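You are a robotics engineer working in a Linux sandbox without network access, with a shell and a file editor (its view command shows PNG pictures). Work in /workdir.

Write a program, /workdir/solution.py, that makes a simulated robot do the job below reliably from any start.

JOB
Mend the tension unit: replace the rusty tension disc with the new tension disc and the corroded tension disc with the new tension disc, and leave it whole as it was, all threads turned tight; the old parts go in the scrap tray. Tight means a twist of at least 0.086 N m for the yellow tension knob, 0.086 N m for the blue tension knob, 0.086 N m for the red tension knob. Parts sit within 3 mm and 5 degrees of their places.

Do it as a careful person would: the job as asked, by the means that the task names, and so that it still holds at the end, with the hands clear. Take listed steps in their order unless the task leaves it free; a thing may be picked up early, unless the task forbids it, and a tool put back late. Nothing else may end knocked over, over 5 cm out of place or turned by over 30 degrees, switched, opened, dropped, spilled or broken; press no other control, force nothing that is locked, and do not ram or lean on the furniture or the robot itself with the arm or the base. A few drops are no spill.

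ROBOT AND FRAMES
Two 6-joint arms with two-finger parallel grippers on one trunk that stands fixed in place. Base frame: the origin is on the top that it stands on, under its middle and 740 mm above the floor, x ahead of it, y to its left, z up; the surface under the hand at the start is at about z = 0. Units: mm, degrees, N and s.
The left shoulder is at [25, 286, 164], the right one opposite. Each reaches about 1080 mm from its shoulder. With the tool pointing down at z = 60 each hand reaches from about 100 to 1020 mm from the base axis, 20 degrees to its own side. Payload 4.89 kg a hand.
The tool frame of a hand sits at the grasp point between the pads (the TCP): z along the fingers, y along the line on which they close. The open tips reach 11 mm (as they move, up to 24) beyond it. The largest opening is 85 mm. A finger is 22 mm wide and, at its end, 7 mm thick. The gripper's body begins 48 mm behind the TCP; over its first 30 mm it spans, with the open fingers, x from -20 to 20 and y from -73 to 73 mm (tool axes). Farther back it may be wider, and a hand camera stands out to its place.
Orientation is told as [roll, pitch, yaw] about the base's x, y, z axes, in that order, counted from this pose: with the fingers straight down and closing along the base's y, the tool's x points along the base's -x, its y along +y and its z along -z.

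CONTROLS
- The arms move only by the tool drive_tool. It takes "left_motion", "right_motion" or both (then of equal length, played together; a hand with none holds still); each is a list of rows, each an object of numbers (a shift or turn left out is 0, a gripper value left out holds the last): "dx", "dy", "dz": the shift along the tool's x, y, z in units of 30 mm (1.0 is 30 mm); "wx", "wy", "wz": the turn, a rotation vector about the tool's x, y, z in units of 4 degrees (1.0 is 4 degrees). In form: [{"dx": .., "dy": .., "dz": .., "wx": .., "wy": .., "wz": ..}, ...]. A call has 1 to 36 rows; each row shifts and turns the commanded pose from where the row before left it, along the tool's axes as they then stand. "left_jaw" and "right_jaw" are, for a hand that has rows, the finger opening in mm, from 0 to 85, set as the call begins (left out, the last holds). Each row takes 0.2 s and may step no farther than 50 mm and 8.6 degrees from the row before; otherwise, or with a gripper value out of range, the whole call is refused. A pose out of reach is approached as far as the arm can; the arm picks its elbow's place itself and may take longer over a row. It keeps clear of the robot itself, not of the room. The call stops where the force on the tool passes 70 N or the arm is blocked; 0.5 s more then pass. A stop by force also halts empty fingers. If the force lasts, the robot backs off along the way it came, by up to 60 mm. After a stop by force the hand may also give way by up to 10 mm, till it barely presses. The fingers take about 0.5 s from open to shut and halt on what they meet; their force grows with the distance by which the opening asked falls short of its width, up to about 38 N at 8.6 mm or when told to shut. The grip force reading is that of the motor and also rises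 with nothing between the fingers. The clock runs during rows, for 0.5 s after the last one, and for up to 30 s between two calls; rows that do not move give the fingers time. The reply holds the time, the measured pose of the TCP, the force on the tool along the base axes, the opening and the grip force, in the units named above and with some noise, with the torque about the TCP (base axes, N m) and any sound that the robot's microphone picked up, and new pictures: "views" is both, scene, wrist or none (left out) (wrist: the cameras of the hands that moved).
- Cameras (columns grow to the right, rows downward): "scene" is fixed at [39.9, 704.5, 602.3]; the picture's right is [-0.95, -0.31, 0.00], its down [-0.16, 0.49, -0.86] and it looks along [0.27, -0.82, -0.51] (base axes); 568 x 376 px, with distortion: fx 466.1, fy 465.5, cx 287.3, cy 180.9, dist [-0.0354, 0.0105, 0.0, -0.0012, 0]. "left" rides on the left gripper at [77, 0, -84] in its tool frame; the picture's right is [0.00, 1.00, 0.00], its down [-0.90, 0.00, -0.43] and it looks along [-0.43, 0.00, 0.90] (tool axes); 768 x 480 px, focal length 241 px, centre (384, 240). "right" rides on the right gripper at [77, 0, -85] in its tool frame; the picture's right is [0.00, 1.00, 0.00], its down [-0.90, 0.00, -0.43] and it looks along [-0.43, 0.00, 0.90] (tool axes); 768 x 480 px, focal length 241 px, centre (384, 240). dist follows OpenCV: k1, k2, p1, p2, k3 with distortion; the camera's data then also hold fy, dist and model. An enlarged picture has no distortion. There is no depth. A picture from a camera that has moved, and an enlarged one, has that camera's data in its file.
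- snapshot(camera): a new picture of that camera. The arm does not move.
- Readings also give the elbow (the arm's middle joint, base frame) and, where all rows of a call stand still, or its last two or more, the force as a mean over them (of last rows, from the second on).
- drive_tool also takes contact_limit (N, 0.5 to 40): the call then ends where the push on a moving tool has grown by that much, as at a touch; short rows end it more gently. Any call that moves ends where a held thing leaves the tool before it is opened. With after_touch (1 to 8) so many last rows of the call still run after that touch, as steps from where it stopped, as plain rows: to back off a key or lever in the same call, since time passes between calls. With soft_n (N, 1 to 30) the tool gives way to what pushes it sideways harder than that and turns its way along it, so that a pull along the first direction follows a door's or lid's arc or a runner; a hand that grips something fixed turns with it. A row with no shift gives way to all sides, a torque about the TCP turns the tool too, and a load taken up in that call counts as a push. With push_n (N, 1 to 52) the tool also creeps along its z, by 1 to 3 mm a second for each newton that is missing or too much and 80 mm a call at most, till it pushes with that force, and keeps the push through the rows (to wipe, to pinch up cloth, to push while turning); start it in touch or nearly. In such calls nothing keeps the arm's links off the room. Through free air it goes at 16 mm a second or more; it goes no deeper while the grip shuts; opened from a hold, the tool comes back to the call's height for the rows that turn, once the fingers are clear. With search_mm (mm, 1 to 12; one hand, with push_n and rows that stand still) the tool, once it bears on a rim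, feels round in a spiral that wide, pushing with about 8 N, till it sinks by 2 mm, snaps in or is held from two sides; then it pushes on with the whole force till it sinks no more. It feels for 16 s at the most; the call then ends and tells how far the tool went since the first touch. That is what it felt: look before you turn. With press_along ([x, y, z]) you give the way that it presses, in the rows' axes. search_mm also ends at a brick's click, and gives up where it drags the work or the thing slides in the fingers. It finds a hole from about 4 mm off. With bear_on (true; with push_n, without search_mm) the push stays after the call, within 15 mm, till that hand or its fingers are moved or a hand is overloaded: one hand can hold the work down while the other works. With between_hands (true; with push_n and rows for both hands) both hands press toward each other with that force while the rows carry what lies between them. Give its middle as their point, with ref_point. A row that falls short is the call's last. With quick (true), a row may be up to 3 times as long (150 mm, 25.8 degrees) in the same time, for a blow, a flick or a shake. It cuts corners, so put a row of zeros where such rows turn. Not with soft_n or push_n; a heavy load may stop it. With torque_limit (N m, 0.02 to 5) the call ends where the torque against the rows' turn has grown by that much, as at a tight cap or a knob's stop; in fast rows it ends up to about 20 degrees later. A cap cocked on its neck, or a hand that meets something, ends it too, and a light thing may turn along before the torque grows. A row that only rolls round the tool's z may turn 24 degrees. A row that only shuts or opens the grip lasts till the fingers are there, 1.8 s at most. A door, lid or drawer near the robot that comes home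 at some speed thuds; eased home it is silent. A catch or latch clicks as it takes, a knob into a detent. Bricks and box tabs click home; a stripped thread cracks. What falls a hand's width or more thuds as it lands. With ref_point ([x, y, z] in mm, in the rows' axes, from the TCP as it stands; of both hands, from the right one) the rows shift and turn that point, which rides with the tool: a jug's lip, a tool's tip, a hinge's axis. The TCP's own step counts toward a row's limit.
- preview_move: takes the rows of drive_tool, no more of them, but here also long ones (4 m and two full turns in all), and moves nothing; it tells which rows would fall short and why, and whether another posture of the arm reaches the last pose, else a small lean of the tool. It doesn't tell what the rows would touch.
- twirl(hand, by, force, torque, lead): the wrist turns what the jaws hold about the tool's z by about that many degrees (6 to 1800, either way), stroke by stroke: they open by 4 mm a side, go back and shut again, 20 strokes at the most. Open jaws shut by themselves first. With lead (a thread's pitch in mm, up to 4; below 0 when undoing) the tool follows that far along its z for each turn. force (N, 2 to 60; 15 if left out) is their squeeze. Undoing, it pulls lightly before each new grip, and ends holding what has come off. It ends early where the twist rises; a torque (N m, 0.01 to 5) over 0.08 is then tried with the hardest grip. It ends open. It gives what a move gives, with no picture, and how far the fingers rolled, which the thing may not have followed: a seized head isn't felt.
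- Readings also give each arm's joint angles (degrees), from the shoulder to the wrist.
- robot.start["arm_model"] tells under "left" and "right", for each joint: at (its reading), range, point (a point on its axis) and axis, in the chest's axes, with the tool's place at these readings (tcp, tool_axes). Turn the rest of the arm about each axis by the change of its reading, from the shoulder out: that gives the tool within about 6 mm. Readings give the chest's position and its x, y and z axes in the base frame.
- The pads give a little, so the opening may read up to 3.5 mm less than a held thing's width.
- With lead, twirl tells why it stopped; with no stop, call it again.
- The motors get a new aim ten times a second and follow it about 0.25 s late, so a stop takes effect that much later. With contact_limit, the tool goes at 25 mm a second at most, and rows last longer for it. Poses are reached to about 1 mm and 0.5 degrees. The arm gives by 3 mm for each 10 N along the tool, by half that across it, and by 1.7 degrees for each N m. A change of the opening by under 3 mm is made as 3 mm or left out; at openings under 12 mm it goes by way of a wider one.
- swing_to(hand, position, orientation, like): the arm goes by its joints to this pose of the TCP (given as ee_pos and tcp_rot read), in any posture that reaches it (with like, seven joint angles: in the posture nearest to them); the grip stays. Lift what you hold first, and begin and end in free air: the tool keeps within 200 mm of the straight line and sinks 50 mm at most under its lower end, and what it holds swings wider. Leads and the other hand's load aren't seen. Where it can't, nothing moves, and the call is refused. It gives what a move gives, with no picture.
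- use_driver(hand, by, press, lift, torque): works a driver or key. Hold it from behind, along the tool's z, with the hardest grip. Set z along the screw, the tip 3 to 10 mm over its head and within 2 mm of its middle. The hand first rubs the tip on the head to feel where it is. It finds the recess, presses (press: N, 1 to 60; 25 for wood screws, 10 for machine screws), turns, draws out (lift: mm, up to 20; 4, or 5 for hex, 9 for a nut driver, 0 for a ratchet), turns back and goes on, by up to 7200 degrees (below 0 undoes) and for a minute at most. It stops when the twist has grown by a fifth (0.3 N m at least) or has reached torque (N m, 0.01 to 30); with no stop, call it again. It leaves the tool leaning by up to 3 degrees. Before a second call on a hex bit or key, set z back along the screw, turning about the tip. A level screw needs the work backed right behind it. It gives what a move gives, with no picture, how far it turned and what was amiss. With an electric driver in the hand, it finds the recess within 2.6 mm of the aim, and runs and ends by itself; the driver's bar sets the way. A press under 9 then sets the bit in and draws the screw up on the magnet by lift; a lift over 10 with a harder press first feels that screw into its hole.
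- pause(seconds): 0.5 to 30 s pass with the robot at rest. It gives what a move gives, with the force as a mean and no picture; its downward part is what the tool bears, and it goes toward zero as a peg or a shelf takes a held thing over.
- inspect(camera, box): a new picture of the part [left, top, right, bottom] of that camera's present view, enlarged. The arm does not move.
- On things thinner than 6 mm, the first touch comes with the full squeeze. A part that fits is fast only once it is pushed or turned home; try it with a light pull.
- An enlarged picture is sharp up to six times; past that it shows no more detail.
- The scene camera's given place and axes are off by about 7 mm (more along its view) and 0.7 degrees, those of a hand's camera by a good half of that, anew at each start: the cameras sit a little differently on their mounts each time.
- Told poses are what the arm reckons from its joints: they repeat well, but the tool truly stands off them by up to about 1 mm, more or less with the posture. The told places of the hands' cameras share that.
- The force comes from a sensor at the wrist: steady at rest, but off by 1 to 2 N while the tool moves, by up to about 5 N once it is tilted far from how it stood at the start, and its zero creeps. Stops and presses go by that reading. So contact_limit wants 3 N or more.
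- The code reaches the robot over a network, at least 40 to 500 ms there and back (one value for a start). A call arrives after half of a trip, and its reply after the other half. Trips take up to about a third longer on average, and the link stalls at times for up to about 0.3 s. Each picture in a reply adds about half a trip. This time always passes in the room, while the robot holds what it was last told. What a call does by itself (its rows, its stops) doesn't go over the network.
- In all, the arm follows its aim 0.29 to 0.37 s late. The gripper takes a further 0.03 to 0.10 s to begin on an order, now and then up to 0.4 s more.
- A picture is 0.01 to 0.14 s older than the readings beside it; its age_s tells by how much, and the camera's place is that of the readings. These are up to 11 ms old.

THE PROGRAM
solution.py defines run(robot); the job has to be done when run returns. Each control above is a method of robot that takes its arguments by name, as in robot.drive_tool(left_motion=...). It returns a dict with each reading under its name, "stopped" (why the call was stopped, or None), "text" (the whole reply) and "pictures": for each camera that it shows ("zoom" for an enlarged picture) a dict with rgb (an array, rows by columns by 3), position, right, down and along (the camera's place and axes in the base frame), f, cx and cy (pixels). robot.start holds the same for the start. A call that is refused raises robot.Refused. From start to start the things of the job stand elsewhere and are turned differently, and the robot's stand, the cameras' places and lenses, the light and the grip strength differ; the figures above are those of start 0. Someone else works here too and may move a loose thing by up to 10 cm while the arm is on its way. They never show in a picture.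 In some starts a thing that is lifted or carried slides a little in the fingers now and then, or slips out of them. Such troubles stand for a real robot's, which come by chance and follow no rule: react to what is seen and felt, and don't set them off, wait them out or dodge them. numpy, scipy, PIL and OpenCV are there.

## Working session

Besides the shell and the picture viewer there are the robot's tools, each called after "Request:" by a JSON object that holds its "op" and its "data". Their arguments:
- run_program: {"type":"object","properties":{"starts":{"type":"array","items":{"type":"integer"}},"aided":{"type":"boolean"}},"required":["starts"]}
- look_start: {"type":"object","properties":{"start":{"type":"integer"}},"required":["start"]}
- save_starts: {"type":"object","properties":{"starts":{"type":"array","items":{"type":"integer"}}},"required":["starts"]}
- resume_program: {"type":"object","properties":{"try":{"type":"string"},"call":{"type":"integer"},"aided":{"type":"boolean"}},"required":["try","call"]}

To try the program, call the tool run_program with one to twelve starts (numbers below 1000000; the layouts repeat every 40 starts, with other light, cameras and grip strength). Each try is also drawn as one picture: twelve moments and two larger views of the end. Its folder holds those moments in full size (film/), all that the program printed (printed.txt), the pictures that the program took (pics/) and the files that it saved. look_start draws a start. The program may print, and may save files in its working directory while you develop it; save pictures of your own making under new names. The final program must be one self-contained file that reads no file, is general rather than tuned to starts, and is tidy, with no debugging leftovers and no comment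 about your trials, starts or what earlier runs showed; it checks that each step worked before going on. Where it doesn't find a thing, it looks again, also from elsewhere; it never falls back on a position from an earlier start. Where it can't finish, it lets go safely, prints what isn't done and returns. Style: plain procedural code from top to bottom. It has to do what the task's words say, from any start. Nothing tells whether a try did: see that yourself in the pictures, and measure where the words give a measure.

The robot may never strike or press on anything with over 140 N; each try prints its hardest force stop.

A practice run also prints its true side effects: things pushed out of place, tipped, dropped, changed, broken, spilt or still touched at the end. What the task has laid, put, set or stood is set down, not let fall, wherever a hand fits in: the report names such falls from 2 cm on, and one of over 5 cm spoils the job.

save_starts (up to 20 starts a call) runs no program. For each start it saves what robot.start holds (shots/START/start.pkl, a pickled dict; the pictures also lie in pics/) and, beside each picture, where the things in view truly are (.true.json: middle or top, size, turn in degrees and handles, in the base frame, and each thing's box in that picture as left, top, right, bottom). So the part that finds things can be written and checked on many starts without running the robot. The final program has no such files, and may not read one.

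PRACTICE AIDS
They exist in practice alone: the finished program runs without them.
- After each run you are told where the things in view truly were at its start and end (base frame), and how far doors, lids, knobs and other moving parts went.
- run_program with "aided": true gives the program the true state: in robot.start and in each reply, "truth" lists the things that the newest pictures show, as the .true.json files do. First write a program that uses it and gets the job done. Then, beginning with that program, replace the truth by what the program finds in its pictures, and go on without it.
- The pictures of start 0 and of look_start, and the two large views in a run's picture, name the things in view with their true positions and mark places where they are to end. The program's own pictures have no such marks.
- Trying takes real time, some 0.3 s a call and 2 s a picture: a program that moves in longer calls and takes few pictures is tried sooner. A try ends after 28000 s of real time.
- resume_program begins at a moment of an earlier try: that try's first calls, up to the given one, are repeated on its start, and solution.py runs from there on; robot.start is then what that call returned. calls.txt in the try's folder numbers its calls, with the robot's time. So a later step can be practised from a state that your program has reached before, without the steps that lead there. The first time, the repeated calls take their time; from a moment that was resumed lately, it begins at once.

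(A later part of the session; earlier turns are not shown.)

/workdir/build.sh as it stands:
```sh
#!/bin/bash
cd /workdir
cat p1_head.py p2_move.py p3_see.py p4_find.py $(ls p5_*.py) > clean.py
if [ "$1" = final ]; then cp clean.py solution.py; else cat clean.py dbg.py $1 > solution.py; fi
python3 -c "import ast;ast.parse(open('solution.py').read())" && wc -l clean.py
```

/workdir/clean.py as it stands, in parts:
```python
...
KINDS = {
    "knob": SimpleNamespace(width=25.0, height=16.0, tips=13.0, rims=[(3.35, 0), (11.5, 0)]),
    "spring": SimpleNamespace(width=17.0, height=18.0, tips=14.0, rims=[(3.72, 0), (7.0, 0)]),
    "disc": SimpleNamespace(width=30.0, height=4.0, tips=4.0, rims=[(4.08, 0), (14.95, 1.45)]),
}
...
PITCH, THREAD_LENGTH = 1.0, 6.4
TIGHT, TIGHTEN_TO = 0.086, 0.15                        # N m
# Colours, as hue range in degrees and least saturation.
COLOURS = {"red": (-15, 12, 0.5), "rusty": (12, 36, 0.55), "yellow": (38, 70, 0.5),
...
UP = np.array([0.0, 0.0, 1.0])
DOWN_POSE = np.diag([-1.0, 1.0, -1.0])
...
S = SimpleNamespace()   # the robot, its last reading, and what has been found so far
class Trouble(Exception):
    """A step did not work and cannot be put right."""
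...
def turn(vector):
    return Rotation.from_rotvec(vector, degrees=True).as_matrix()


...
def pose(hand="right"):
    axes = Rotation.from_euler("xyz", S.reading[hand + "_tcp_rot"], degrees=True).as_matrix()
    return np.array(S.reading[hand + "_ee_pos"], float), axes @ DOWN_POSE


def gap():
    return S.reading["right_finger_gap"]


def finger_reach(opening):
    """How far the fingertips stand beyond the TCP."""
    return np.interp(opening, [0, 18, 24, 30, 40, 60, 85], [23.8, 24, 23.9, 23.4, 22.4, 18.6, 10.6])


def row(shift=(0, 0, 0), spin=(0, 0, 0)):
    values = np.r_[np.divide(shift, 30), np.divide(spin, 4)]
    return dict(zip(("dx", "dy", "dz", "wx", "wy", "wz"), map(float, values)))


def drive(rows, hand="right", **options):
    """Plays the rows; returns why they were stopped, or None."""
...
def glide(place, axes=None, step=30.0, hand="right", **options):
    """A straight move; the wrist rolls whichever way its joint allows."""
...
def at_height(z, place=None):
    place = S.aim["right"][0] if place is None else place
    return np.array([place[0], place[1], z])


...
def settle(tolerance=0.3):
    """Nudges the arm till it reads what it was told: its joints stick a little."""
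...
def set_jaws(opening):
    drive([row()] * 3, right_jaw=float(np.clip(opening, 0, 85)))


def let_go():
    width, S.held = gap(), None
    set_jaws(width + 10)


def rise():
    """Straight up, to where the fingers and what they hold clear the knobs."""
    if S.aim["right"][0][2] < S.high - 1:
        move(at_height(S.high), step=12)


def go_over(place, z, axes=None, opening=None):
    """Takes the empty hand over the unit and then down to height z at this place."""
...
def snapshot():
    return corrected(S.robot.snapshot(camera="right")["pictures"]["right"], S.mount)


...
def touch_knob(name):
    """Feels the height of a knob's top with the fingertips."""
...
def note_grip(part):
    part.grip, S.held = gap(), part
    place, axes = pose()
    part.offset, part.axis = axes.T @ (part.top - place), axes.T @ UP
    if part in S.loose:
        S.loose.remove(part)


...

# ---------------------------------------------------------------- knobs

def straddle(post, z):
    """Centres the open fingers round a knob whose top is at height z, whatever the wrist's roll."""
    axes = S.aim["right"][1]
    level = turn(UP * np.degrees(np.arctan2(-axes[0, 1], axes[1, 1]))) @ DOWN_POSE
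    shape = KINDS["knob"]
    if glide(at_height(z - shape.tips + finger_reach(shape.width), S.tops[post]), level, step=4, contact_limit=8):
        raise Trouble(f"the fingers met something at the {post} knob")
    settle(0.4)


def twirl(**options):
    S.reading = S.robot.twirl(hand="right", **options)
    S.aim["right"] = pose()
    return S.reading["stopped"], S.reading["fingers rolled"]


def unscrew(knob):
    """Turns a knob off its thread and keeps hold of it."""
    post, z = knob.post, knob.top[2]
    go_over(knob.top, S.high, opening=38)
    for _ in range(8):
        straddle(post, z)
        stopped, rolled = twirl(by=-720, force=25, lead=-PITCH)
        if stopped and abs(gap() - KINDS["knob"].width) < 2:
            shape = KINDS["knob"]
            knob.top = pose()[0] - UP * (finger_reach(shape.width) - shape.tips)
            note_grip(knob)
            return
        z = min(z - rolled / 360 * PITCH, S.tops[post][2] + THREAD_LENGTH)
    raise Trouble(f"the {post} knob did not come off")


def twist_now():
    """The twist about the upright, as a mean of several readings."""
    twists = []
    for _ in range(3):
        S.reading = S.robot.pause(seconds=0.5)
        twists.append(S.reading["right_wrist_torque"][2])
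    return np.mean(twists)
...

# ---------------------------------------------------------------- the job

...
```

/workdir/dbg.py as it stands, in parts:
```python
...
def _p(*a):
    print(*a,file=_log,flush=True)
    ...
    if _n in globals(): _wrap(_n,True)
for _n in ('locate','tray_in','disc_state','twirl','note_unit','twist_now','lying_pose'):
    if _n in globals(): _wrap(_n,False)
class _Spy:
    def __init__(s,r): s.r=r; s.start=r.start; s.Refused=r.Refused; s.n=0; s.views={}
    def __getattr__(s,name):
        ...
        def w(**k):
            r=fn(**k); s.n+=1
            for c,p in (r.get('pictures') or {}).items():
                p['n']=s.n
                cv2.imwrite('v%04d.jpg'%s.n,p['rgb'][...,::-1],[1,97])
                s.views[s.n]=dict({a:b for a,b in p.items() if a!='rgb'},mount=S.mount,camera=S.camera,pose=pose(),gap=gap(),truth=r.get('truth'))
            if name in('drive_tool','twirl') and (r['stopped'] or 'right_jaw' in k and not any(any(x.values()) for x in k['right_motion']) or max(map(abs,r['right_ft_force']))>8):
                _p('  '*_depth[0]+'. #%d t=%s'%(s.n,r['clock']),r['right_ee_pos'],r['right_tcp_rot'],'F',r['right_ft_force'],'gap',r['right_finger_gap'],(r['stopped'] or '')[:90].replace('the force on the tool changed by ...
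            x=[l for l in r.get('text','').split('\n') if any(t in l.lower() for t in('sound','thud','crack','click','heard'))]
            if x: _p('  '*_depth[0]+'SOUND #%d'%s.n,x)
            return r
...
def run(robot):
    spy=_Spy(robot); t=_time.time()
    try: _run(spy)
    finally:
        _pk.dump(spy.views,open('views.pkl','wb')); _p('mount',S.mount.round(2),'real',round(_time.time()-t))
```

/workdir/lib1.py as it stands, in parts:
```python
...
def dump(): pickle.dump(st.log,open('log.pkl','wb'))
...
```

```bash
cd /workdir && grep -v locate runs/013_start5/log.txt | grep -v '^ *\. #' | cut -c1-230; echo; grep -v locate runs/013_start9/log.txt | grep -v '^ *\. #' | cut -c1-230 | head -70
```

```text
> find_unit() t=5.8
find_unit() = [[269.49, 25.34, 95.0], [269.42, -37.62, 95.0], [269.34, -100.96, 95.0]]
note_unit([[269.49, 25.34, 95.0], [269.42, -37.62, 95.0], [269.34, -100.96, 95.0]]) = None
> calibrate() t=8.5
  note_unit([[270.06, 24.98, 95.0], [270.45, -40.05, 95.0], [270.74, -105.06, 95.0]]) = None
  > touch_knob(blue) t=33.8
  touch_knob() = 95.148
  note_unit([[270.06, 24.98, 95.15], [270.45, -40.05, 95.15], [270.74, -105.05, 95.15]]) = None
  note_unit([[270.43, 24.93, 95.15], [270.45, -40.06, 95.15], [270.45, -105.0, 95.15]]) = None
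mount [-2.55  0.37 -1.24 -0.09  0.01  0.48] [ 76.91  -2.46 -86.5 ]
straddle       t 95.5 [270.1, -40.4, 105.9] [0.1, 0.1, 149.7] F [0.1, 0.3, 0.6] T -0.01 gap 38.0  [('blue t', [270.0, -40.0, 87.0], -90.0)]
twist_now() = -0.003
zero -0.0033333333333333335
shut           t 101.9 [270.1, -40.3, 106.0] [0.1, 0.1, 149.8] F [0.4, 0.6, 0.7] T 0.0 gap 24.9  [('blue t', [270.0, -40.0, 87.0], -90.0)]
soft           t 104.3 [270.1, -40.4, 106.0] [0.0, 0.0, 149.7] F [0.3, 0.4, 0.8] T 0.02 gap 24.9  [('blue t', [270.0, -40.0, 87.0], -90.0)]
lim 0.08       t 106.0 [270.1, -40.5, 106.0] [-0.2, -0.1, 149.2] F [-1.1, -1.0, 1.6] T -0.12 gap 24.9 stopped in row 2 (right hand): the torqu [('blue t', [270.0, -40.0, 87.0], -90.0)]
twist_now() = 0.003
0.0033333333333333322
lim 0.04       t 111.8 [270.1, -40.5, 106.0] [-0.1, -0.1, 149.2] F [-0.2, 0.3, 0.4] T -0.1 gap 24.9 stopped in row 2 (right hand): the torqu [('blue t', [270.0, -40.0, 87.0], -90.0)]
twist_now() = 0.033
0.03333333333333333
lim 0.04       t 117.6 [270.1, -40.4, 106.0] [0.0, -0.1, 149.0] F [-1.4, -1.0, 2.1] T -0.14 gap 24.9 stopped in row 2 (right hand): the torqu [('blue t', [270.0, -40.0, 87.0], -90.0)]
twist_now() = -0.060
-0.06
lim 0.04       t 123.3 [270.1, -40.4, 106.0] [-0.1, -0.1, 149.0] F [-1.0, -1.4, 2.2] T -0.11 gap 24.9 stopped in row 2 (right hand): the torqu [('blue t', [270.0, -40.0, 87.0], -90.0)]
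twist_now() = -0.013
-0.013333333333333334
open           t 129.7 [270.1, -40.4, 105.9] [-0.1, -0.1, 149.3] F [-0.1, -0.1, 0.6] T 0.01 gap 36.5  [('blue t', [270.0, -40.0, 87.0], -90.0)]
twist_now() = 0.000
0.0
wound          t 137.2 [270.1, -40.5, 105.7] [0.0, -0.2, -170.1] F [-0.3, 0.2, 0.5] T -0.01 gap 36.5  [('blue t', [270.0, -40.0, 87.0], -90.0)]
shut           t 139.6 [270.0, -40.5, 105.7] [0.0, -0.2, -170.0] F [1.0, 1.1, 0.5] T 0.11 gap 24.3 
undo {}        t 140.8 [270.1, -40.5, 105.8] [0.0, -0.2, -157.2] F [0.3, 0.0, 0.1] T -0.04 gap 24.3  [('blue t', [270.0, -40.0, 87.0], -77.0)]
open           t 143.1 [270.0, -40.5, 105.7] [-0.1, -0.2, -157.1] F [0.0, 0.3, 0.4] T -0.01 gap 33.6 
back           t 147.0 [270.1, -40.4, 105.5] [0.1, 0.2, -117.1] F [0.5, -0.3, 0.4] T 0.01 gap 33.6 
shut           t 148.9 [270.1, -40.5, 105.6] [0.1, 0.2, -117.1] F [-0.1, -0.5, 0.7] T 0.03 gap 24.9 
undo {}        t 152.8 [269.9, -40.4, 106.8] [0.1, -0.1, -157.0] F [-0.3, -0.4, 2.9] T -0.02 gap 24.9  [('blue t', [270.0, -40.0, 88.0], -117.0)]
open           t 155.1 [270.0, -40.2, 105.6] [0.1, -0.1, -156.9] F [0.2, 0.0, 0.3] T -0.02 gap 34.0 
back           t 159.0 [270.3, -40.4, 106.3] [-0.1, 0.2, -116.9] F [-0.1, -0.2, 0.0] T -0.01 gap 34.0 
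shut           t 160.8 [270.2, -40.4, 106.1] [-0.1, 0.1, -116.9] F [-0.8, -0.2, 0.5] T 0.0 gap 24.9 
undo {'soft_n': 2} t 165.1 [270.0, -40.4, 106.9] [0.0, -0.1, -156.8] F [-0.3, -0.1, 3.0] T -0.03 gap 24.9  [('blue t', [270.0, -40.0, 89.0], -157.0)]
open           t 167.4 [270.0, -40.3, 105.9] [-0.4, 0.2, -157.1] F [-0.1, 0.2, -0.2] T -0.02 gap 34.0 
back           t 171.2 [269.9, -40.4, 105.9] [0.0, 0.0, -117.0] F [-0.2, 0.0, 0.1] T -0.01 gap 34.0 
shut           t 173.7 [269.9, -40.4, 105.9] [0.0, 0.0, -117.0] F [0.0, -0.3, 0.1] T 0.0 gap 24.9 
undo {'soft_n': 2} t 178.1 [269.8, -40.5, 106.9] [0.0, -0.1, -157.2] F [0.3, 0.2, 0.1] T -0.02 gap 24.9  [('blue t', [270.0, -40.0, 90.0], 163.0)]
open           t 180.4 [269.8, -40.5, 106.8] [0.0, 0.0, -157.1] F [0.0, -0.3, 0.0] T -0.02 gap 34.4 
back           t 184.3 [269.7, -40.6, 106.5] [0.1, -0.1, -117.1] F [-0.2, 0.1, -0.3] T -0.01 gap 34.4 
shut           t 186.1 [269.8, -40.7, 106.6] [0.1, -0.1, -117.1] F [0.6, -0.1, 0.3] T 0.0 gap 24.3 
undo {'soft_n': 4, 'quick': False} t 190.3 [269.7, -40.5, 107.4] [0.1, -0.1, -156.9] F [0.0, -0.4, 3.0] T -0.02 gap 24.3  [('blue t', [270.0, -40.0, 90.0], 123.0)]
open           t 192.7 [269.6, -40.5, 106.4] [0.1, -0.1, -157.2] F [0.0, 0.1, -0.3] T -0.01 gap 34.4 
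back           t 196.6 [269.7, -40.5, 106.0] [0.3, -0.1, -116.9] F [-0.2, 0.1, -0.2] T 0.0 gap 34.4 
shut           t 202.4 [270.0, -40.3, 106.1] [0.1, 0.1, -156.9] F [0.6, 0.0, 0.0] T -0.01 gap 24.3 
do {'torque_limit': 0.08} t 206.6 [269.8, -40.4, 105.4] [0.0, 0.0, -116.7] F [-0.2, 0.2, -0.1] T 0.01 gap 24.3  [('blue t', [270.0, -40.0, 90.0], 163.0)]
open           t 209.2 [270.0, -40.5, 106.3] [0.0, 0.0, -116.8] F [0.2, -0.1, 0.2] T -0.02 gap 34.4 
back           t 213.0 [269.8, -40.4, 105.9] [0.1, -0.2, -157.1] F [0.3, 0.0, -1.0] T 0.01 gap 34.4 
shut           t 214.8 [269.8, -40.5, 106.3] [0.1, -0.2, -157.0] F [0.3, -0.2, -0.7] T 0.01 gap 24.9 
do {'torque_limit': 0.08, 'soft_n': 2} t 219.0 [269.8, -40.4, 105.4] [0.0, 0.0, -117.1] F [-0.6, 0.3, -0.3] T 0.01 gap 24.9  [('blue t', [270.0, -40.0, 89.0], -157.0)]
open           t 221.4 [269.8, -40.6, 106.3] [0.0, 0.0, -117.2] F [0.0, 0.1, -0.5] T 0.0 gap 34.4 
back           t 225.2 [269.6, -40.6, 105.9] [0.3, -0.2, -157.2] F [0.2, 0.2, -0.2] T -0.01 gap 34.4 
shut           t 227.1 [269.5, -40.4, 106.1] [0.2, -0.1, -157.1] F [0.1, 0.9, 0.3] T -0.01 gap 24.9 
do {'torque_limit': 0.08} t 231.3 [269.7, -40.6, 105.3] [0.1, -0.1, -117.0] F [-0.5, -3.8, 0.2] T 0.01 gap 24.9  [('blue t', [270.0, -40.0, 88.0], -117.0)]
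open           t 233.7 [269.9, -40.6, 106.4] [0.0, -0.1, -117.2] F [-0.1, 0.0, -0.1] T -0.01 gap 33.6 
back           t 237.5 [269.7, -40.5, 106.1] [0.1, -0.1, -156.6] F [-0.1, 0.4, -0.4] T -0.01 gap 33.6 
shut           t 239.5 [269.6, -40.5, 106.2] [0.1, -0.1, -156.6] F [-0.1, -0.1, 0.2] T -0.01 gap 24.9 
do {'torque_limit': 0.08} t 244.5 [269.7, -40.5, 105.3] [0.1, -0.1, -116.4] F [0.0, 0.8, -0.1] T 0.05 gap 24.9  [('blue t', [270.0, -40.0, 87.0], -77.0)]
open           t 246.9 [269.9, -40.4, 106.2] [0.1, -0.1, -116.6] F [0.3, 0.0, -0.2] T -0.01 gap 34.0 
back           t 250.9 [269.7, -40.3, 105.9] [0.1, -0.1, -157.0] F [0.1, -0.3, -0.2] T 0.0 gap 34.0 
shut           t 252.8 [269.7, -40.3, 105.9] [0.2, -0.1, -157.0] F [0.0, -0.2, 0.0] T -0.03 gap 24.3 
do {'torque_limit': 0.08} t 254.2 [269.7, -40.2, 105.9] [0.2, -0.1, -172.1] F [0.7, 1.1, -0.1] T -0.13 gap 24.3 stopped in row 4 (right hand): the torqu [('blue t', [270.0, -40.0, 87.0], -91.0)]
twist_now() = 0.043
0.043333333333333335
open           t 260.6 [269.7, -40.2, 105.8] [0.3, -0.1, -170.2] F [0.0, 0.0, -0.5] T -0.01 gap 34.4 
back           t 261.8 [269.6, -40.2, 105.8] [0.3, -0.1, -156.8] F [0.1, 0.3, -0.3] T -0.01 gap 34.4 
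shut           t 263.7 [269.7, -40.2, 105.9] [0.3, -0.1, -156.8] F [0.5, 0.2, 0.3] T 0.0 gap 24.9 
do {'torque_limit': 0.08} t 264.8 [269.7, -40.2, 105.9] [0.3, -0.1, -158.7] F [0.2, 0.8, -0.3] T -0.14 gap 24.9 stopped in row 2 (right hand): the torqu [('blue t', [270.0, -40.0, 87.0], -91.0)]
twist_now() = 0.010
0.010000000000000002
open           t 271.2 [269.7, -40.2, 105.8] [0.3, -0.1, -157.1] F [-0.1, 0.2, -0.4] T -0.02 gap 33.6 
back           t 272.4 [269.7, -40.3, 105.8] [0.3, -0.1, -157.1] F [0.1, 0.0, -0.2] T -0.01 gap 33.6 
> withdraw() t=274.0
mount [-2.55  0.37 -1.24 -0.09  0.01  0.48] real 570

> find_unit() t=5.3
find_unit() = [[319.21, 173.83, 95.0], [318.67, 109.65, 95.0], [319.31, 44.75, 95.0]]
note_unit([[319.21, 173.83, 95.0], [318.67, 109.65, 95.0], [319.31, 44.75, 95.0]]) = None
> calibrate() t=8.0
  note_unit([[320.2, 174.17, 95.0], [319.9, 109.47, 95.0], [319.61, 44.77, 95.0]]) = None
  > touch_knob(blue) t=30.2
  touch_knob() = 94.644
  note_unit([[320.2, 174.17, 94.64], [319.9, 109.47, 94.64], [319.61, 44.77, 94.64]]) = None
  note_unit([[320.04, 174.37, 94.64], [319.86, 109.45, 94.64], [319.79, 44.51, 94.64]]) = None
mount [-1.36  0.09  4.11  0.33  0.09 -0.04] [ 74.83  -1.23 -81.58]
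straddle       t 84.8 [320.2, 109.3, 105.1] [0.1, 0.0, 149.6] F [0.5, 0.5, 0.1] T -0.01 gap 38.4  [('blue t', [320.0, 110.0, 87.0], -90.0)]
twist_now() = -0.010
zero -0.01
shut           t 90.2 [320.0, 109.0, 105.1] [0.2, 0.0, 149.6] F [-1.6, -3.3, 1.8] T -0.01 gap 24.9  [('blue t', [320.0, 110.0, 87.0], -90.0)]
soft           t 92.1 [320.0, 109.0, 105.1] [0.3, 0.0, 149.6] F [0.5, 0.4, 0.4] T 0.01 gap 24.9  [('blue t', [320.0, 110.0, 87.0], -90.0)]
lim 0.08       t 93.4 [320.0, 109.0, 105.1] [0.3, 0.0, 149.3] F [-0.1, -0.7, 1.1] T -0.1 gap 24.9 stopped in row 2 (right hand): the torqu [('blue t', [320.0, 110.0, 87.0], -90.0)]
twist_now() = -0.023
-0.02333333333333333
lim 0.04       t 98.2 [320.0, 109.0, 105.1] [0.3, 0.0, 149.1] F [-0.4, -0.4, 0.2] T -0.14 gap 24.9 stopped in row 2 (right hand): the torqu [('blue t', [320.0, 110.0, 87.0], -90.0)]
twist_now() = 0.000
0.0
lim 0.04       t 102.9 [320.0, 109.0, 105.1] [0.2, 0.0, 148.9] F [0.7, -0.7, 0.0] T -0.12 gap 24.9 stopped in row 2 (right hand): the torqu [('blue t', [320.0, 110.0, 87.0], -91.0)]
twist_now() = -0.030
-0.030000000000000002
lim 0.04       t 107.7 [320.0, 109.0, 105.1] [0.3, 0.0, 148.9] F [-0.5, -0.6, 1.5] T -0.13 gap 24.9 stopped in row 2 (right hand): the torqu [('blue t', [320.0, 110.0, 87.0], -91.0)]
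twist_now() = -0.040
-0.04
open           t 113.1 [320.0, 109.0, 105.1] [0.2, 0.0, 149.2] F [0.1, 0.2, -0.1] T 0.01 gap 36.4  [('blue t', [320.0, 110.0, 87.0], -90.0)]
twist_now() = 0.000
0.0
wound          t 119.3 [320.0, 109.1, 105.1] [0.2, -0.1, -169.9] F [0.1, 0.3, 0.0] T 0.01 gap 36.4  [('blue t', [320.0, 110.0, 87.0], -90.0)]
shut           t 121.2 [320.0, 109.2, 105.2] [0.1, -0.1, -170.1] F [-0.9, -0.9, 0.9] T -0.02 gap 24.4 
undo {}        t 122.2 [319.9, 109.3, 105.2] [0.1, -0.1, -149.5] F [0.2, -0.2, 0.8] T -0.03 gap 24.4  [('blue t', [320.0, 110.0, 87.0], -70.0)]
open           t 124.1 [319.9, 109.3, 105.2] [0.0, -0.1, -149.4] F [0.4, 0.5, 0.0] T 0.0 gap 34.4 
back           t 127.7 [320.0, 109.4, 105.1] [-0.1, -0.2, -109.4] F [0.3, 0.1, 0.2] T 0.01 gap 34.4 
shut           t 129.3 [319.8, 109.5, 105.2] [-0.2, -0.2, -109.4] F [-1.4, 0.9, 0.0] T 0.02 gap 24.9 
undo {}        t 132.9 [320.0, 109.3, 106.1] [0.0, -0.2, -149.3] F [-0.7, -0.2, 2.6] T -0.02 gap 24.9  [('blue t', [320.0, 110.0, 88.0], -110.0)]
open           t 134.8 [320.0, 109.5, 105.2] [0.0, -0.2, -149.2] F [0.2, 0.1, -0.4] T 0.0 gap 33.6 
back           t 138.4 [320.1, 109.7, 105.1] [0.0, -0.2, -109.4] F [0.2, 0.3, 0.0] T 0.0 gap 33.6 
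shut           t 140.1 [319.8, 109.8, 105.3] [-0.1, -0.2, -109.4] F [-1.2, 0.9, 0.3] T 0.0 gap 24.9 
undo {'soft_n': 2} t 144.2 [320.2, 109.4, 106.2] [0.3, 0.0, -149.3] F [0.1, 0.9, 0.0] T -0.03 gap 24.9  [('blue t', [320.0, 110.0, 89.0], -150.0)]
open           t 146.1 [320.2, 109.4, 106.1] [0.3, 0.0, -149.2] F [0.3, -0.1, -0.3] T -0.01 gap 33.9 
back           t 149.8 [320.2, 109.4, 105.9] [0.0, -0.4, -109.1] F [0.3, 0.2, -0.3] T -0.01 gap 33.9 
shut           t 151.5 [320.0, 109.5, 106.0] [-0.1, -0.3, -109.3] F [0.2, 0.0, 0.0] T -0.01 gap 24.9 
undo {'soft_n': 2} t 155.5 [320.0, 109.3, 106.8] [0.0, -0.2, -149.3] F [0.5, 0.1, 2.8] T -0.03 gap 24.9  [('blue t', [320.0, 110.0, 90.0], 170.0)]
open           t 157.4 [319.9, 109.0, 106.1] [0.0, -0.2, -149.4] F [0.3, -0.2, -0.1] T 0.0 gap 33.6 
back           t 161.0 [319.7, 108.9, 105.8] [-0.2, -0.7, -109.1] F [0.3, -0.3, -0.1] T -0.01 gap 33.6 
shut           t 162.6 [319.7, 109.0, 105.8] [-0.1, -0.5, -109.1] F [0.1, -0.3, 0.3] T 0.0 gap 24.4 
undo {'soft_n': 4, 'quick': False} t 166.7 [319.7, 109.0, 106.6] [0.2, -0.3, -149.5] F [0.3, -0.5, 2.0] T -0.02 gap 24.4  [('blue t', [320.0, 110.0, 90.0], 130.0)]
open           t 168.6 [319.7, 109.0, 105.6] [0.2, -0.3, -149.3] F [0.4, 0.4, -0.4] T 0.0 gap 34.4 
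back           t 172.2 [319.5, 109.0, 105.9] [-0.5, -0.3, -109.4] F [0.2, -0.1, 0.4] T -0.02 gap 34.4 
shut           t 178.1 [319.5, 108.9, 105.9] [0.2, -0.5, -149.4] F [0.4, 0.5, -0.1] T -0.02 gap 24.4 
do {'torque_limit': 0.08} t 183.6 [319.6, 109.2, 105.1] [-0.1, -0.2, -109.6] F [0.4, 0.8, -2.5] T -0.03 gap 24.4  [('blue t', [320.0, 110.0, 90.0], 171.0)]
open           t 186.4 [319.9, 109.4, 106.2] [-0.3, -0.3, -109.6] F [0.3, 0.1, -0.5] T -0.01 gap 34.4 
back           t 190.1 [319.6, 109.5, 105.8] [0.1, -0.6, -149.2] F [0.3, 0.1, -0.3] T -0.01 gap 34.4 
shut           t 191.8 [319.8, 109.3, 106.1] [0.1, -0.5, -149.2] F [0.0, 0.1, -0.2] T 0.0 gap 24.9 
do {'torque_limit': 0.08, 'soft_n': 2} t 195.8 [319.7, 109.3, 105.1] [-0.1, -0.1, -109.2] F [0.6, 0.0, -0.1] T 0.01 gap 24.9  [('blue t', [320.0, 110.0, 89.0], -149.0)]
open           t 197.7 [319.7, 109.1, 105.9] [-0.1, -0.1, -109.3] F [0.3, 0.1, -0.4] T -0.01 gap 34.4 
back           t 201.3 [319.7, 109.2, 105.7] [0.3, -0.2, -149.4] F [-0.1, 0.4, -0.3] T -0.01 gap 34.4 
shut           t 203.6 [319.7, 109.2, 105.9] [0.2, -0.2, -149.4] F [-0.1, 0.0, -0.6] T -0.01 gap 24.9 
do {'torque_limit': 0.08} t 208.0 [319.8, 109.4, 105.1] [-0.2, -0.3, -109.2] F [0.1, 0.1, -0.2] T 0.02 gap 24.9  [('blue t', [320.0, 110.0, 88.0], -109.0)]
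open           t 209.9 [319.9, 109.4, 106.0] [-0.2, -0.3, -109.3] F [-0.1, -0.3, -0.3] T -0.01 gap 33.9 
back           t 213.6 [319.8, 109.5, 105.7] [0.3, -0.2, -149.1] F [0.2, 0.1, -0.3] T 0.01 gap 33.9 
shut           t 215.2 [319.9, 109.4, 105.9] [0.3, -0.2, -149.5] F [0.0, -0.4, 0.3] T 0.01 gap 24.9 
do {'torque_limit': 0.08} t 218.8 [319.6, 109.2, 105.0] [-0.3, -0.3, -109.3] F [0.6, -0.3, 0.3] T 0.02 gap 24.9  [('blue t', [320.0, 110.0, 87.0], -69.0)]
open           t 220.7 [319.9, 109.3, 105.9] [-0.3, -0.3, -109.3] F [0.1, 0.1, 0.2] T -0.01 gap 33.9 
back           t 224.3 [319.8, 109.6, 105.7] [0.1, -0.3, -149.2] F [0.8, 0.1, 0.2] T 0.0 gap 33.9 
shut           t 226.6 [320.0, 109.3, 105.8] [0.1, -0.4, -149.3] F [0.1, 0.4, 0.1] T 0.0 gap 24.4 
do {'torque_limit': 0.08} t 227.9 [320.0, 109.3, 105.7] [0.1, -0.3, -168.3] F [0.3, -0.3, 0.7] T -0.11 gap 24.4 stopped in row 4 (right hand): the torqu [('blue t', [320.0, 110.0, 87.0], -87.0)]
twist_now() = -0.053
```

```bash
cd /workdir && awk '$2>93 && $2<108' runs/013_start5/calls.txt; cat > x2.py <<'E'

def tru(tag,full=False):
    r=S.reading
    v=S.robot.inspect(camera='right',box=[284,140,484,265])
    t=[x.get('yaw') for x in (v.get('truth') or []) if 'blue tension knob' in x['name'] ]
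    _p('%-14s'%tag,'t',r['clock'],r['right_tcp_rot'][2],'F',r['right_ft_force'],'T',r['right_wrist_torque'],'gap',gap(),(r['stopped'] or '')[:16],t)
    if full: _p(r['text'])
def roll(deg,step,still=0,**k):
    n=int(np.ceil(abs(deg)/step))
    drive([row(spin=(0,0,deg/n))]*n+[row()]*still,**k); S.aim['right']=pose()
def pz(n=3):
    o=[]
    for _ in range(n):
        S.reading=S.robot.pause(seconds=0.5); o.append((S.reading['right_wrist_torque'][2],S.reading['right_tcp_rot'][2]))
    _p('   pauses',o)
def mend(to_do):
    S.yaw=0
    pz(); set_jaws(0); pz()
    roll(36,1,torque_limit=0.11); tru('lim .11',True); pz()
    roll(36,1,torque_limit=0.17); tru('lim .17'); pz()
    roll(36,1,torque_limit=0.17); tru('lim .17'); pz()
    for k in range(3):
        roll(-50,8); tru('loosened'); pz(2)
        roll(72,2,torque_limit=0.17); tru('lim .17 2/row'); pz()
        set_jaws(34); set_jaws(0); pz(2)
        roll(18,0.5,torque_limit=0.17); tru('lim .17 .5/row'); pz(2)
        roll(-30,3,torque_limit=0.05); tru('undo lim'); pz(1)
    roll(-50,8); tru('loosened')
    for k in range(22):
        roll(3,3); tru('step')
    set_jaws(38); S.aim['right']=pose()
E
./build.sh x2.py
```

```text
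60 95.5 s drive_tool
61 95.9 s inspect
62 97.4 s pause
63 98.8 s pause
64 100.1 s pause
65 101.9 s drive_tool
66 102.2 s inspect
67 104.3 s drive_tool
68 104.6 s inspect
69 106.0 s drive_tool
70 106.3 s inspect
71 107.8 s pause
840 clean.py
```

Request:
{"op": "resume_program", "data": {"try": "013_start5", "call": 60, "aided": true}}

```text
start 5: the program crashed; ended at 96 s after 0 calls; force stops 0; side effects: none; picture: runs/014_start5/film.png
truly, at the start (base frame, mm): tension disc middle [370.0, -210.0, 23.0], turned -90.0 degrees; tension disc middle [270.0, 25.0, 59.0], turned -90.0 degrees; tension spring middle [270.0, 25.0, 70.0], turned -90.0 degrees; tension disc middle [270.0, -40.0, 55.0], turned -90.0 degrees; tension disc middle [270.0, -40.0, 59.0], turned -90.0 degrees; tension spring middle [270.0, -40.0, 70.0], turned -90.0 degrees; tension disc middle [370.0, -280.0, 23.0], turned -90.0 degrees; tension disc middle [270.0, -105.0, 59.0], turned -90.0 degrees; tension spring middle [270.0, -105.0, 70.0], turned -90.0 degrees; yellow tension knob middle [270.0, 25.0, 87.0], turned -90.0 degrees; blue tension knob middle [270.0, -40.0, 87.0], turned -90.0 degrees; red tension knob middle [270.0, -105.0, 87.0], turned -90.0 degrees; rusty tension disc middle [270.0, 25.0, 55.0], turned -90.0 degrees; corroded tension disc middle [270.0, -105.0, 55.0], turned -90.0 degrees; tray top [290.0, 175.0, 13.0], turned 0.0 degrees; tension unit leaflet middle [584.0, -61.0, 133.0], turned -86.0 degrees
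truly, at the end (base frame, mm): tension disc middle [370.0, -210.0, 23.0], turned -90.0 degrees; tension disc middle [270.0, 25.0, 59.0], turned -90.0 degrees; tension spring middle [270.0, 25.0, 70.0], turned -90.0 degrees; tension disc middle [270.0, -40.0, 55.0], turned -90.0 degrees; tension disc middle [270.0, -40.0, 59.0], turned -90.0 degrees; tension spring middle [270.0, -40.0, 70.0], turned -90.0 degrees; tension disc middle [370.0, -280.0, 23.0], turned -90.0 degrees; tension disc middle [270.0, -105.0, 59.0], turned -90.0 degrees; tension spring middle [270.0, -105.0, 70.0], turned -90.0 degrees; yellow tension knob middle [270.0, 25.0, 87.0], turned -90.0 degrees; blue tension knob middle [270.0, -40.0, 87.0], turned -90.0 degrees; red tension knob middle [270.0, -105.0, 87.0], turned -90.0 degrees; rusty tension disc middle [270.0, 25.0, 55.0], turned -90.0 degrees; corroded tension disc middle [270.0, -105.0, 55.0], turned -90.0 degrees; tray top [290.0, 175.0, 13.0], turned 0.0 degrees; tension bracket middle [270.0, -40.0, 50.0], turned -90.0 degrees
Traceback (most recent call last):
  File "solution.py", line 892, in run
    try: _run(spy)
         ~~~~^^^^^
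  File "solution.py", line 832, in run
    view, (place, axes) = corrected(robot.start["pictures"]["right"], S.mount), pose()
                                    ~~~~~~~~~~~~~~~~~~~~~~~^^^^^^^^^
KeyError: 'right'
```

```bash
cd /workdir && python3 - <<'E'
s=open('dbg.py').read()
s=s.replace("""    spy=_Spy(robot); t=_time.time()
""","""    spy=_Spy(robot); t=_time.time()
    if 'right' not in (robot.start.get('pictures') or {}):
        spy.start=dict(robot.start,pictures=robot.snapshot(camera='right')['pictures'])
""")
open('dbg.py','w').write(s)
E
./build.sh x2.py
```

```text
840 clean.py
```

Request:
{"op": "resume_program", "data": {"try": "013_start5", "call": 60, "aided": true}}

```text
start 5: the program ran to its end; ended at 266 s after 131 calls; force stops 0; side effects: none; picture: runs/015_start5/film.png
truly, at the start (base frame, mm): tension disc middle [370.0, -210.0, 23.0], turned -90.0 degrees; tension disc middle [270.0, 25.0, 59.0], turned -90.0 degrees; tension spring middle [270.0, 25.0, 70.0], turned -90.0 degrees; tension disc middle [270.0, -40.0, 55.0], turned -90.0 degrees; tension disc middle [270.0, -40.0, 59.0], turned -90.0 degrees; tension spring middle [270.0, -40.0, 70.0], turned -90.0 degrees; tension disc middle [370.0, -280.0, 23.0], turned -90.0 degrees; tension disc middle [270.0, -105.0, 59.0], turned -90.0 degrees; tension spring middle [270.0, -105.0, 70.0], turned -90.0 degrees; yellow tension knob middle [270.0, 25.0, 87.0], turned -90.0 degrees; blue tension knob middle [270.0, -40.0, 87.0], turned -90.0 degrees; red tension knob middle [270.0, -105.0, 87.0], turned -90.0 degrees; rusty tension disc middle [270.0, 25.0, 55.0], turned -90.0 degrees; corroded tension disc middle [270.0, -105.0, 55.0], turned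 -90.0 degrees; tray top [290.0, 175.0, 13.0], turned 0.0 degrees; tension unit leaflet middle [584.0, -61.0, 133.0], turned -86.0 degrees
truly, at the end (base frame, mm): tension disc middle [370.0, -210.0, 23.0], turned -90.0 degrees; tension disc middle [270.0, 25.0, 59.0], turned -90.0 degrees; tension spring middle [270.0, 25.0, 70.0], turned -90.0 degrees; tension disc middle [270.0, -40.0, 55.0], turned -91.0 degrees; tension disc middle [270.0, -40.0, 59.0], turned -91.0 degrees; tension spring middle [270.0, -40.0, 70.0], turned -92.0 degrees; tension disc middle [270.0, -105.0, 59.0], turned -90.0 degrees; tension spring middle [270.0, -105.0, 70.0], turned -90.0 degrees; yellow tension knob middle [270.0, 25.0, 87.0], turned -90.0 degrees; blue tension knob middle [270.0, -40.0, 87.0], turned -107.0 degrees; red tension knob middle [270.0, -105.0, 87.0], turned -90.0 degrees; rusty tension disc middle [270.0, 25.0, 55.0], turned -90.0 degrees; corroded tension disc middle [270.0, -105.0, 55.0], turned -90.0 degrees; tray top [290.0, 175.0, 13.0], turned 0.0 degrees; tension bracket middle [270.0, -40.0, 50.0], turned -90.0 degrees; repair board middle [310.0, -40.0, 15.0], turned -90.0 degrees
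The tension unit is mended.
```

```bash
cd /workdir && grep -v '^ *\. #' runs/015_start5/log.txt | cut -c1-250
```

```text
   pauses [(0.0, 149.7), (0.0, 149.7), (0.0, 149.7)]
   pauses [(0.02, 149.7), (-0.02, 149.7), (-0.01, 149.7)]
lim .11        t 107.2 149.3 F [-1.1, -0.5, 1.0] T [0.21, -0.12, -0.13] gap 24.9 stopped in row 3 [-90.0]
clock: 107.2
left_ee_pos: [349.1, 619.6, 379.6]
left_tcp_rot: [-0.1, 0.0, 0.0]
left_ft_force: [0.2, -1.4, -0.6]
left_wrist_torque: [0.21, 0.03, -0.01]
left_finger_gap: 85.1
left_gripper_force: 0.0
left_joint angles: [-57.1, -22.4, 0.0, 102.9, 80.5, 89.9, -57.0]
left_elbow: [-22.1, 281.1, 557.0]
right_ee_pos: [269.8, -40.1, 106.2]
right_tcp_rot: [0.1, 0.1, 149.3]
right_ft_force: [-1.1, -0.5, 1.0]
right_wrist_torque: [0.21, -0.12, -0.13]
right_finger_gap: 24.9
right_gripper_force: 34.1
right_joint angles: [43.2, 0.5, 0.0, 127.4, 127.9, 90.1, -106.1]
right_elbow: [57.9, -411.8, 589.1]
right joints allow a turn about the tool's z of: [280.0, -60.0]
chest position: [0.1, 0.0, 163.9]
chest axes: [[1.0, 0.0, 0.0], [0.0, 1.0, 0.0], [0.0, 0.0, 1.0]]
stopped in row 3 (right hand): the torque grew by the amount asked; the commanded pose is now the measured one
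   pauses [(-0.06, 149.5), (-0.01, 149.5), (-0.07, 149.5)]
lim .17        t 113.4 147.8 F [-1.2, -0.8, 1.5] T [0.17, -0.03, -0.1] gap 24.9 stopped in row 3 [-92.0]
   pauses [(0.02, 148.0), (-0.05, 148.0), (-0.05, 148.0)]
lim .17        t 119.6 146.0 F [0.8, 1.1, 0.3] T [-0.2, 0.04, -0.07] gap 24.9 stopped in row 3 [-93.0]
   pauses [(0.01, 146.3), (0.01, 146.3), (-0.03, 146.3)]
loosened       t 126.6 -163.7 F [-0.1, -0.2, 0.3] T [-0.02, -0.01, 0.0] gap 24.9  [-43.0]
   pauses [(0.02, -163.7), (0.01, -163.8)]
lim .17 2/row  t 137.4 145.9 F [0.6, 1.2, 0.4] T [-0.26, 0.09, -0.14] gap 24.9 stopped in row 2 [-93.0]
   pauses [(0.01, 146.2), (-0.03, 146.2), (-0.01, 146.2)]
   pauses [(-0.04, 146.2), (-0.03, 146.2)]
lim .17 .5/row t 149.7 145.8 F [0.5, 0.8, 0.2] T [0.02, -0.04, -0.12] gap 24.9 stopped in row 4 [-93.0]
   pauses [(-0.01, 146.0), (-0.05, 146.0)]
undo lim       t 154.2 146.8 F [0.6, 0.6, 0.1] T [-0.16, -0.01, 0.15] gap 24.9 stopped in row 2 [-93.0]
   pauses [(0.07, 146.4)]
loosened       t 158.4 -163.8 F [0.1, -0.1, 0.3] T [-0.06, 0.0, 0.0] gap 24.9  [-43.0]
   pauses [(0.03, -163.8), (0.02, -163.8)]
lim .17 2/row  t 168.7 145.5 F [0.7, 0.9, 0.1] T [0.02, -0.12, -0.16] gap 24.9 stopped in row 2 [-93.0]
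   pauses [(0.02, 145.9), (0.0, 145.9), (-0.01, 145.9)]
   pauses [(0.03, 146.0), (0.0, 146.0)]
lim .17 .5/row t 181.2 145.1 F [0.8, 0.7, 0.1] T [-0.19, 0.07, -0.11] gap 24.9 stopped in row 4 [-94.0]
   pauses [(-0.06, 145.3), (-0.01, 145.3)]
undo lim       t 185.6 146.1 F [0.2, -0.5, -0.4] T [-0.02, -0.03, 0.18] gap 24.9 stopped in row 2 [-93.0]
   pauses [(0.08, 145.6)]
loosened       t 189.9 -164.8 F [0.5, 0.1, -0.3] T [-0.08, 0.02, -0.02] gap 24.9  [-44.0]
   pauses [(0.01, -164.8), (0.01, -164.8)]
lim .17 2/row  t 200.6 144.7 F [1.1, 1.1, -0.3] T [-0.17, 0.07, -0.12] gap 24.9 stopped in row 2 [-94.0]
   pauses [(-0.03, 145.0), (0.03, 145.0), (0.0, 145.0)]
   pauses [(0.02, 145.0), (0.01, 145.0)]
lim .17 .5/row t 213.5 144.0 F [-1.3, -2.0, 2.1] T [0.12, 0.0, -0.14] gap 24.9 stopped in row 4 [-95.0]
   pauses [(-0.02, 144.2), (-0.01, 144.2)]
undo lim       t 217.8 144.8 F [0.8, 0.6, -0.4] T [-0.15, 0.04, 0.19] gap 24.9 stopped in row 2 [-94.0]
   pauses [(0.03, 144.4)]
loosened       t 222.1 -166.0 F [-0.4, -0.1, -0.3] T [-0.05, 0.0, -0.02] gap 24.9  [-45.0]
step           t 223.8 -168.4 F [0.3, 0.0, -0.3] T [-0.01, 0.05, 0.01] gap 24.9  [-47.0]
step           t 225.6 -171.5 F [0.3, -0.2, 0.2] T [-0.01, 0.05, 0.01] gap 24.9  [-50.0]
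step           t 227.3 -174.6 F [0.2, 0.6, -0.7] T [-0.08, 0.01, 0.02] gap 24.9  [-53.0]
step           t 229.0 -177.6 F [0.5, 0.0, 0.1] T [0.0, 0.09, 0.02] gap 24.9  [-56.0]
step           t 230.8 179.3 F [0.3, 0.6, -0.2] T [-0.09, 0.01, 0.02] gap 24.9  [-60.0]
step           t 232.6 176.3 F [-0.1, -0.5, -0.2] T [0.03, -0.03, 0.02] gap 24.9  [-63.0]
step           t 234.3 173.4 F [-0.6, 0.5, -0.4] T [-0.04, -0.11, 0.01] gap 24.9  [-65.0]
step           t 236.1 170.3 F [0.1, -1.3, 1.3] T [-0.01, 0.02, 0.0] gap 24.9  [-69.0]
step           t 237.9 167.4 F [0.1, 0.8, -0.1] T [-0.11, -0.01, 0.04] gap 24.9  [-72.0]
step           t 239.6 164.3 F [0.2, 0.3, -0.5] T [-0.03, -0.01, 0.05] gap 24.9  [-75.0]
step           t 241.3 161.3 F [0.0, 0.4, 0.4] T [-0.13, 0.0, 0.09] gap 24.9  [-78.0]
step           t 243.1 158.6 F [1.6, 1.1, -0.3] T [-0.21, 0.07, 0.05] gap 24.9  [-80.0]
step           t 244.8 155.4 F [-0.9, -1.9, 1.6] T [0.16, 0.0, 0.06] gap 24.9  [-83.0]
step           t 246.6 152.4 F [-0.2, -0.3, -0.4] T [0.18, 0.02, 0.1] gap 24.9  [-86.0]
step           t 248.3 149.5 F [0.6, 0.6, -0.4] T [-0.24, 0.05, 0.13] gap 24.9  [-89.0]
step           t 250.1 146.6 F [-0.4, -1.1, 1.6] T [0.04, 0.09, 0.14] gap 24.9  [-92.0]
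step           t 251.9 143.7 F [-0.2, 0.3, -0.2] T [0.0, -0.02, 0.22] gap 24.9  [-95.0]
step           t 253.6 140.7 F [-0.4, -0.7, 0.2] T [0.06, -0.04, 0.22] gap 24.9  [-98.0]
step           t 255.4 138.0 F [0.3, -0.2, 0.1] T [-0.08, 0.1, 0.24] gap 24.3  [-100.0]
step           t 257.3 134.9 F [0.5, 0.2, -0.4] T [-0.02, 0.02, 0.33] gap 24.3  [-103.0]
step           t 259.1 132.0 F [0.4, 0.8, -0.6] T [-0.04, -0.12, 0.33] gap 24.3  [-105.0]
step           t 260.9 128.9 F [0.4, 0.3, 0.2] T [-0.08, 0.0, 0.35] gap 24.3  [-107.0]
> withdraw() t=263.2
mount [0. 0. 0. 0. 0. 0.] real 692
```

```bash
cd /workdir && python3 - <<'E'
s=open('p5_job.py').read()
a=s.index('# ---------------------------------------------------------------- knobs'); b=s.index('# ---------------------------------------------------------------- the job')
new='''# ---------------------------------------------------------------- knobs

def wrist_angle():
    return S.reading["right_joint angles"][6]


def roll(degrees, rate=24.0, first=(), **options):
    """Plays the first rows, then rolls the hand; clockwise seen from above is positive."""
    count = max(1, int(np.ceil(abs(degrees) / rate)))
    place, axes = S.aim["right"]
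    S.aim["right"] = place, axes @ turn(UP * degrees)
    return drive([*first] + [row(spin=UP * degrees / count)] * count, **options)


def grip_knob(post, z, wrist):
    """Winds the open hand to this wrist angle and grips a knob whose top is at height z."""
    shape = KINDS["knob"]
    roll(wrist - wrist_angle(), first=[row()] * 2, right_jaw=shape.width + 11)
    axes = S.aim["right"][1]
    level = turn(UP * np.degrees(np.arctan2(-axes[0, 1], axes[1, 1]))) @ DOWN_POSE
    if glide(at_height(z - shape.tips + finger_reach(shape.width), S.tops[post]), level, step=4, contact_limit=8):
        raise Trouble(f"the fingers met something at the {post} knob")
    settle(0.45)
    set_jaws(0)
    if abs(gap() - shape.width) > 2:
        raise Trouble(f"the {post} knob could not be gripped")


def stroke(degrees, rate=24.0, **options):
    """Turns the gripped knob, leaning on it by the thread's lead; gives the angle and whether it was stopped."""
    place, axes = S.aim["right"]
    lead, before = degrees / 360 * PITCH, wrist_angle()
    S.aim["right"] = place + axes @ UP * lead, axes
    stopped = roll(degrees, rate, first=[row(UP * lead)], **options)
    return wrist_angle() - before, bool(stopped)


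def unscrew(knob):
    """Turns a knob off its thread and keeps hold of it."""
    shape, z = KINDS["knob"], knob.top[2]
    go_over(knob.top, S.high, opening=shape.width + 11)
    for _ in range(14):
        grip_knob(knob.post, z, WRIST_RANGE)
        turned, _ = stroke(-2 * WRIST_RANGE)
        z = min(z - turned / 360 * PITCH, knob.top[2] + THREAD_LENGTH)
        if not glide(S.aim["right"][0] + UP * 4, step=1, contact_limit=5):
            knob.top = pose()[0] - UP * (finger_reach(shape.width) - shape.tips)
            note_grip(knob)
            return
    raise Trouble(f"the {knob.name} did not come off")


def screw_down(post):
    """Runs a knob that rests on its post down the thread, and checks that it is seated."""
    seat = S.tops[post][2]
    z = seat + THREAD_LENGTH
    for _ in range(20):
        grip_knob(post, z, -WRIST_RANGE)
        turned, stopped = stroke(2 * WRIST_RANGE, 24 if z > seat + 2 else 10, torque_limit=0.08)
        z = max(z - turned / 360 * PITCH, seat)
        if stopped:
            let_go()
            z = touch_knob(post)
            if z < seat + 0.8:
                return
            go_over(S.tops[post], S.high, opening=KINDS["knob"].width + 11)
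    raise Trouble(f"the {post} knob did not screw down")


def tighten(post):
    """Turns a seated knob slowly on till, from a fresh grip, it holds the wanted twist without yielding."""
    go_over(S.tops[post], S.high, opening=KINDS["knob"].width + 11)
    for _ in range(8):
        grip_knob(post, S.tops[post][2], min(wrist_angle(), 60))
        turned, stopped = stroke(68, 2, torque_limit=TIGHTEN_TO)
        if stopped and turned < 6:
            let_go()
            rise()
            print(f"The {post} knob holds a twist of {TIGHTEN_TO} N m.")
            return
    raise Trouble(f"the {post} knob did not get tight")


'''
open('p5_job.py','w').write(s[:a]+new+s[b:])
s=open('p1_head.py').read()
s=s.replace("TIGHT, TIGHTEN_TO = 0.086, 0.15                        # N m\n","TIGHTEN_TO = 0.17                                      # N m, twice the twist that counts as tight\nWRIST_RANGE = 160.0                                    # how far the wrist may roll either way\n")
open('p1_head.py','w').write(s)
s=open('dbg.py').read()
s=s.replace("'twirl','note_unit','twist_now'","'stroke','note_unit'")
s=s.replace("""            r=fn(**k); s.n+=1
""","""            s.states[s.n]=_pk.dumps({a:b for a,b in vars(S).items() if a not in('robot','reading')})
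            r=fn(**k); s.n+=1
""").replace("s.views={}","s.views={}; s.states={}").replace("_pk.dump(spy.views,open('views.pkl','wb'));","_pk.dump(spy.views,open('views.pkl','wb')); _pk.dump(spy.states,open('states.pkl','wb'));")
open('dbg.py','w').write(s)
E
./build.sh; grep -n "TIGHT\b\|twist_now\|straddle" clean.py
```

```text
842 clean.py
```

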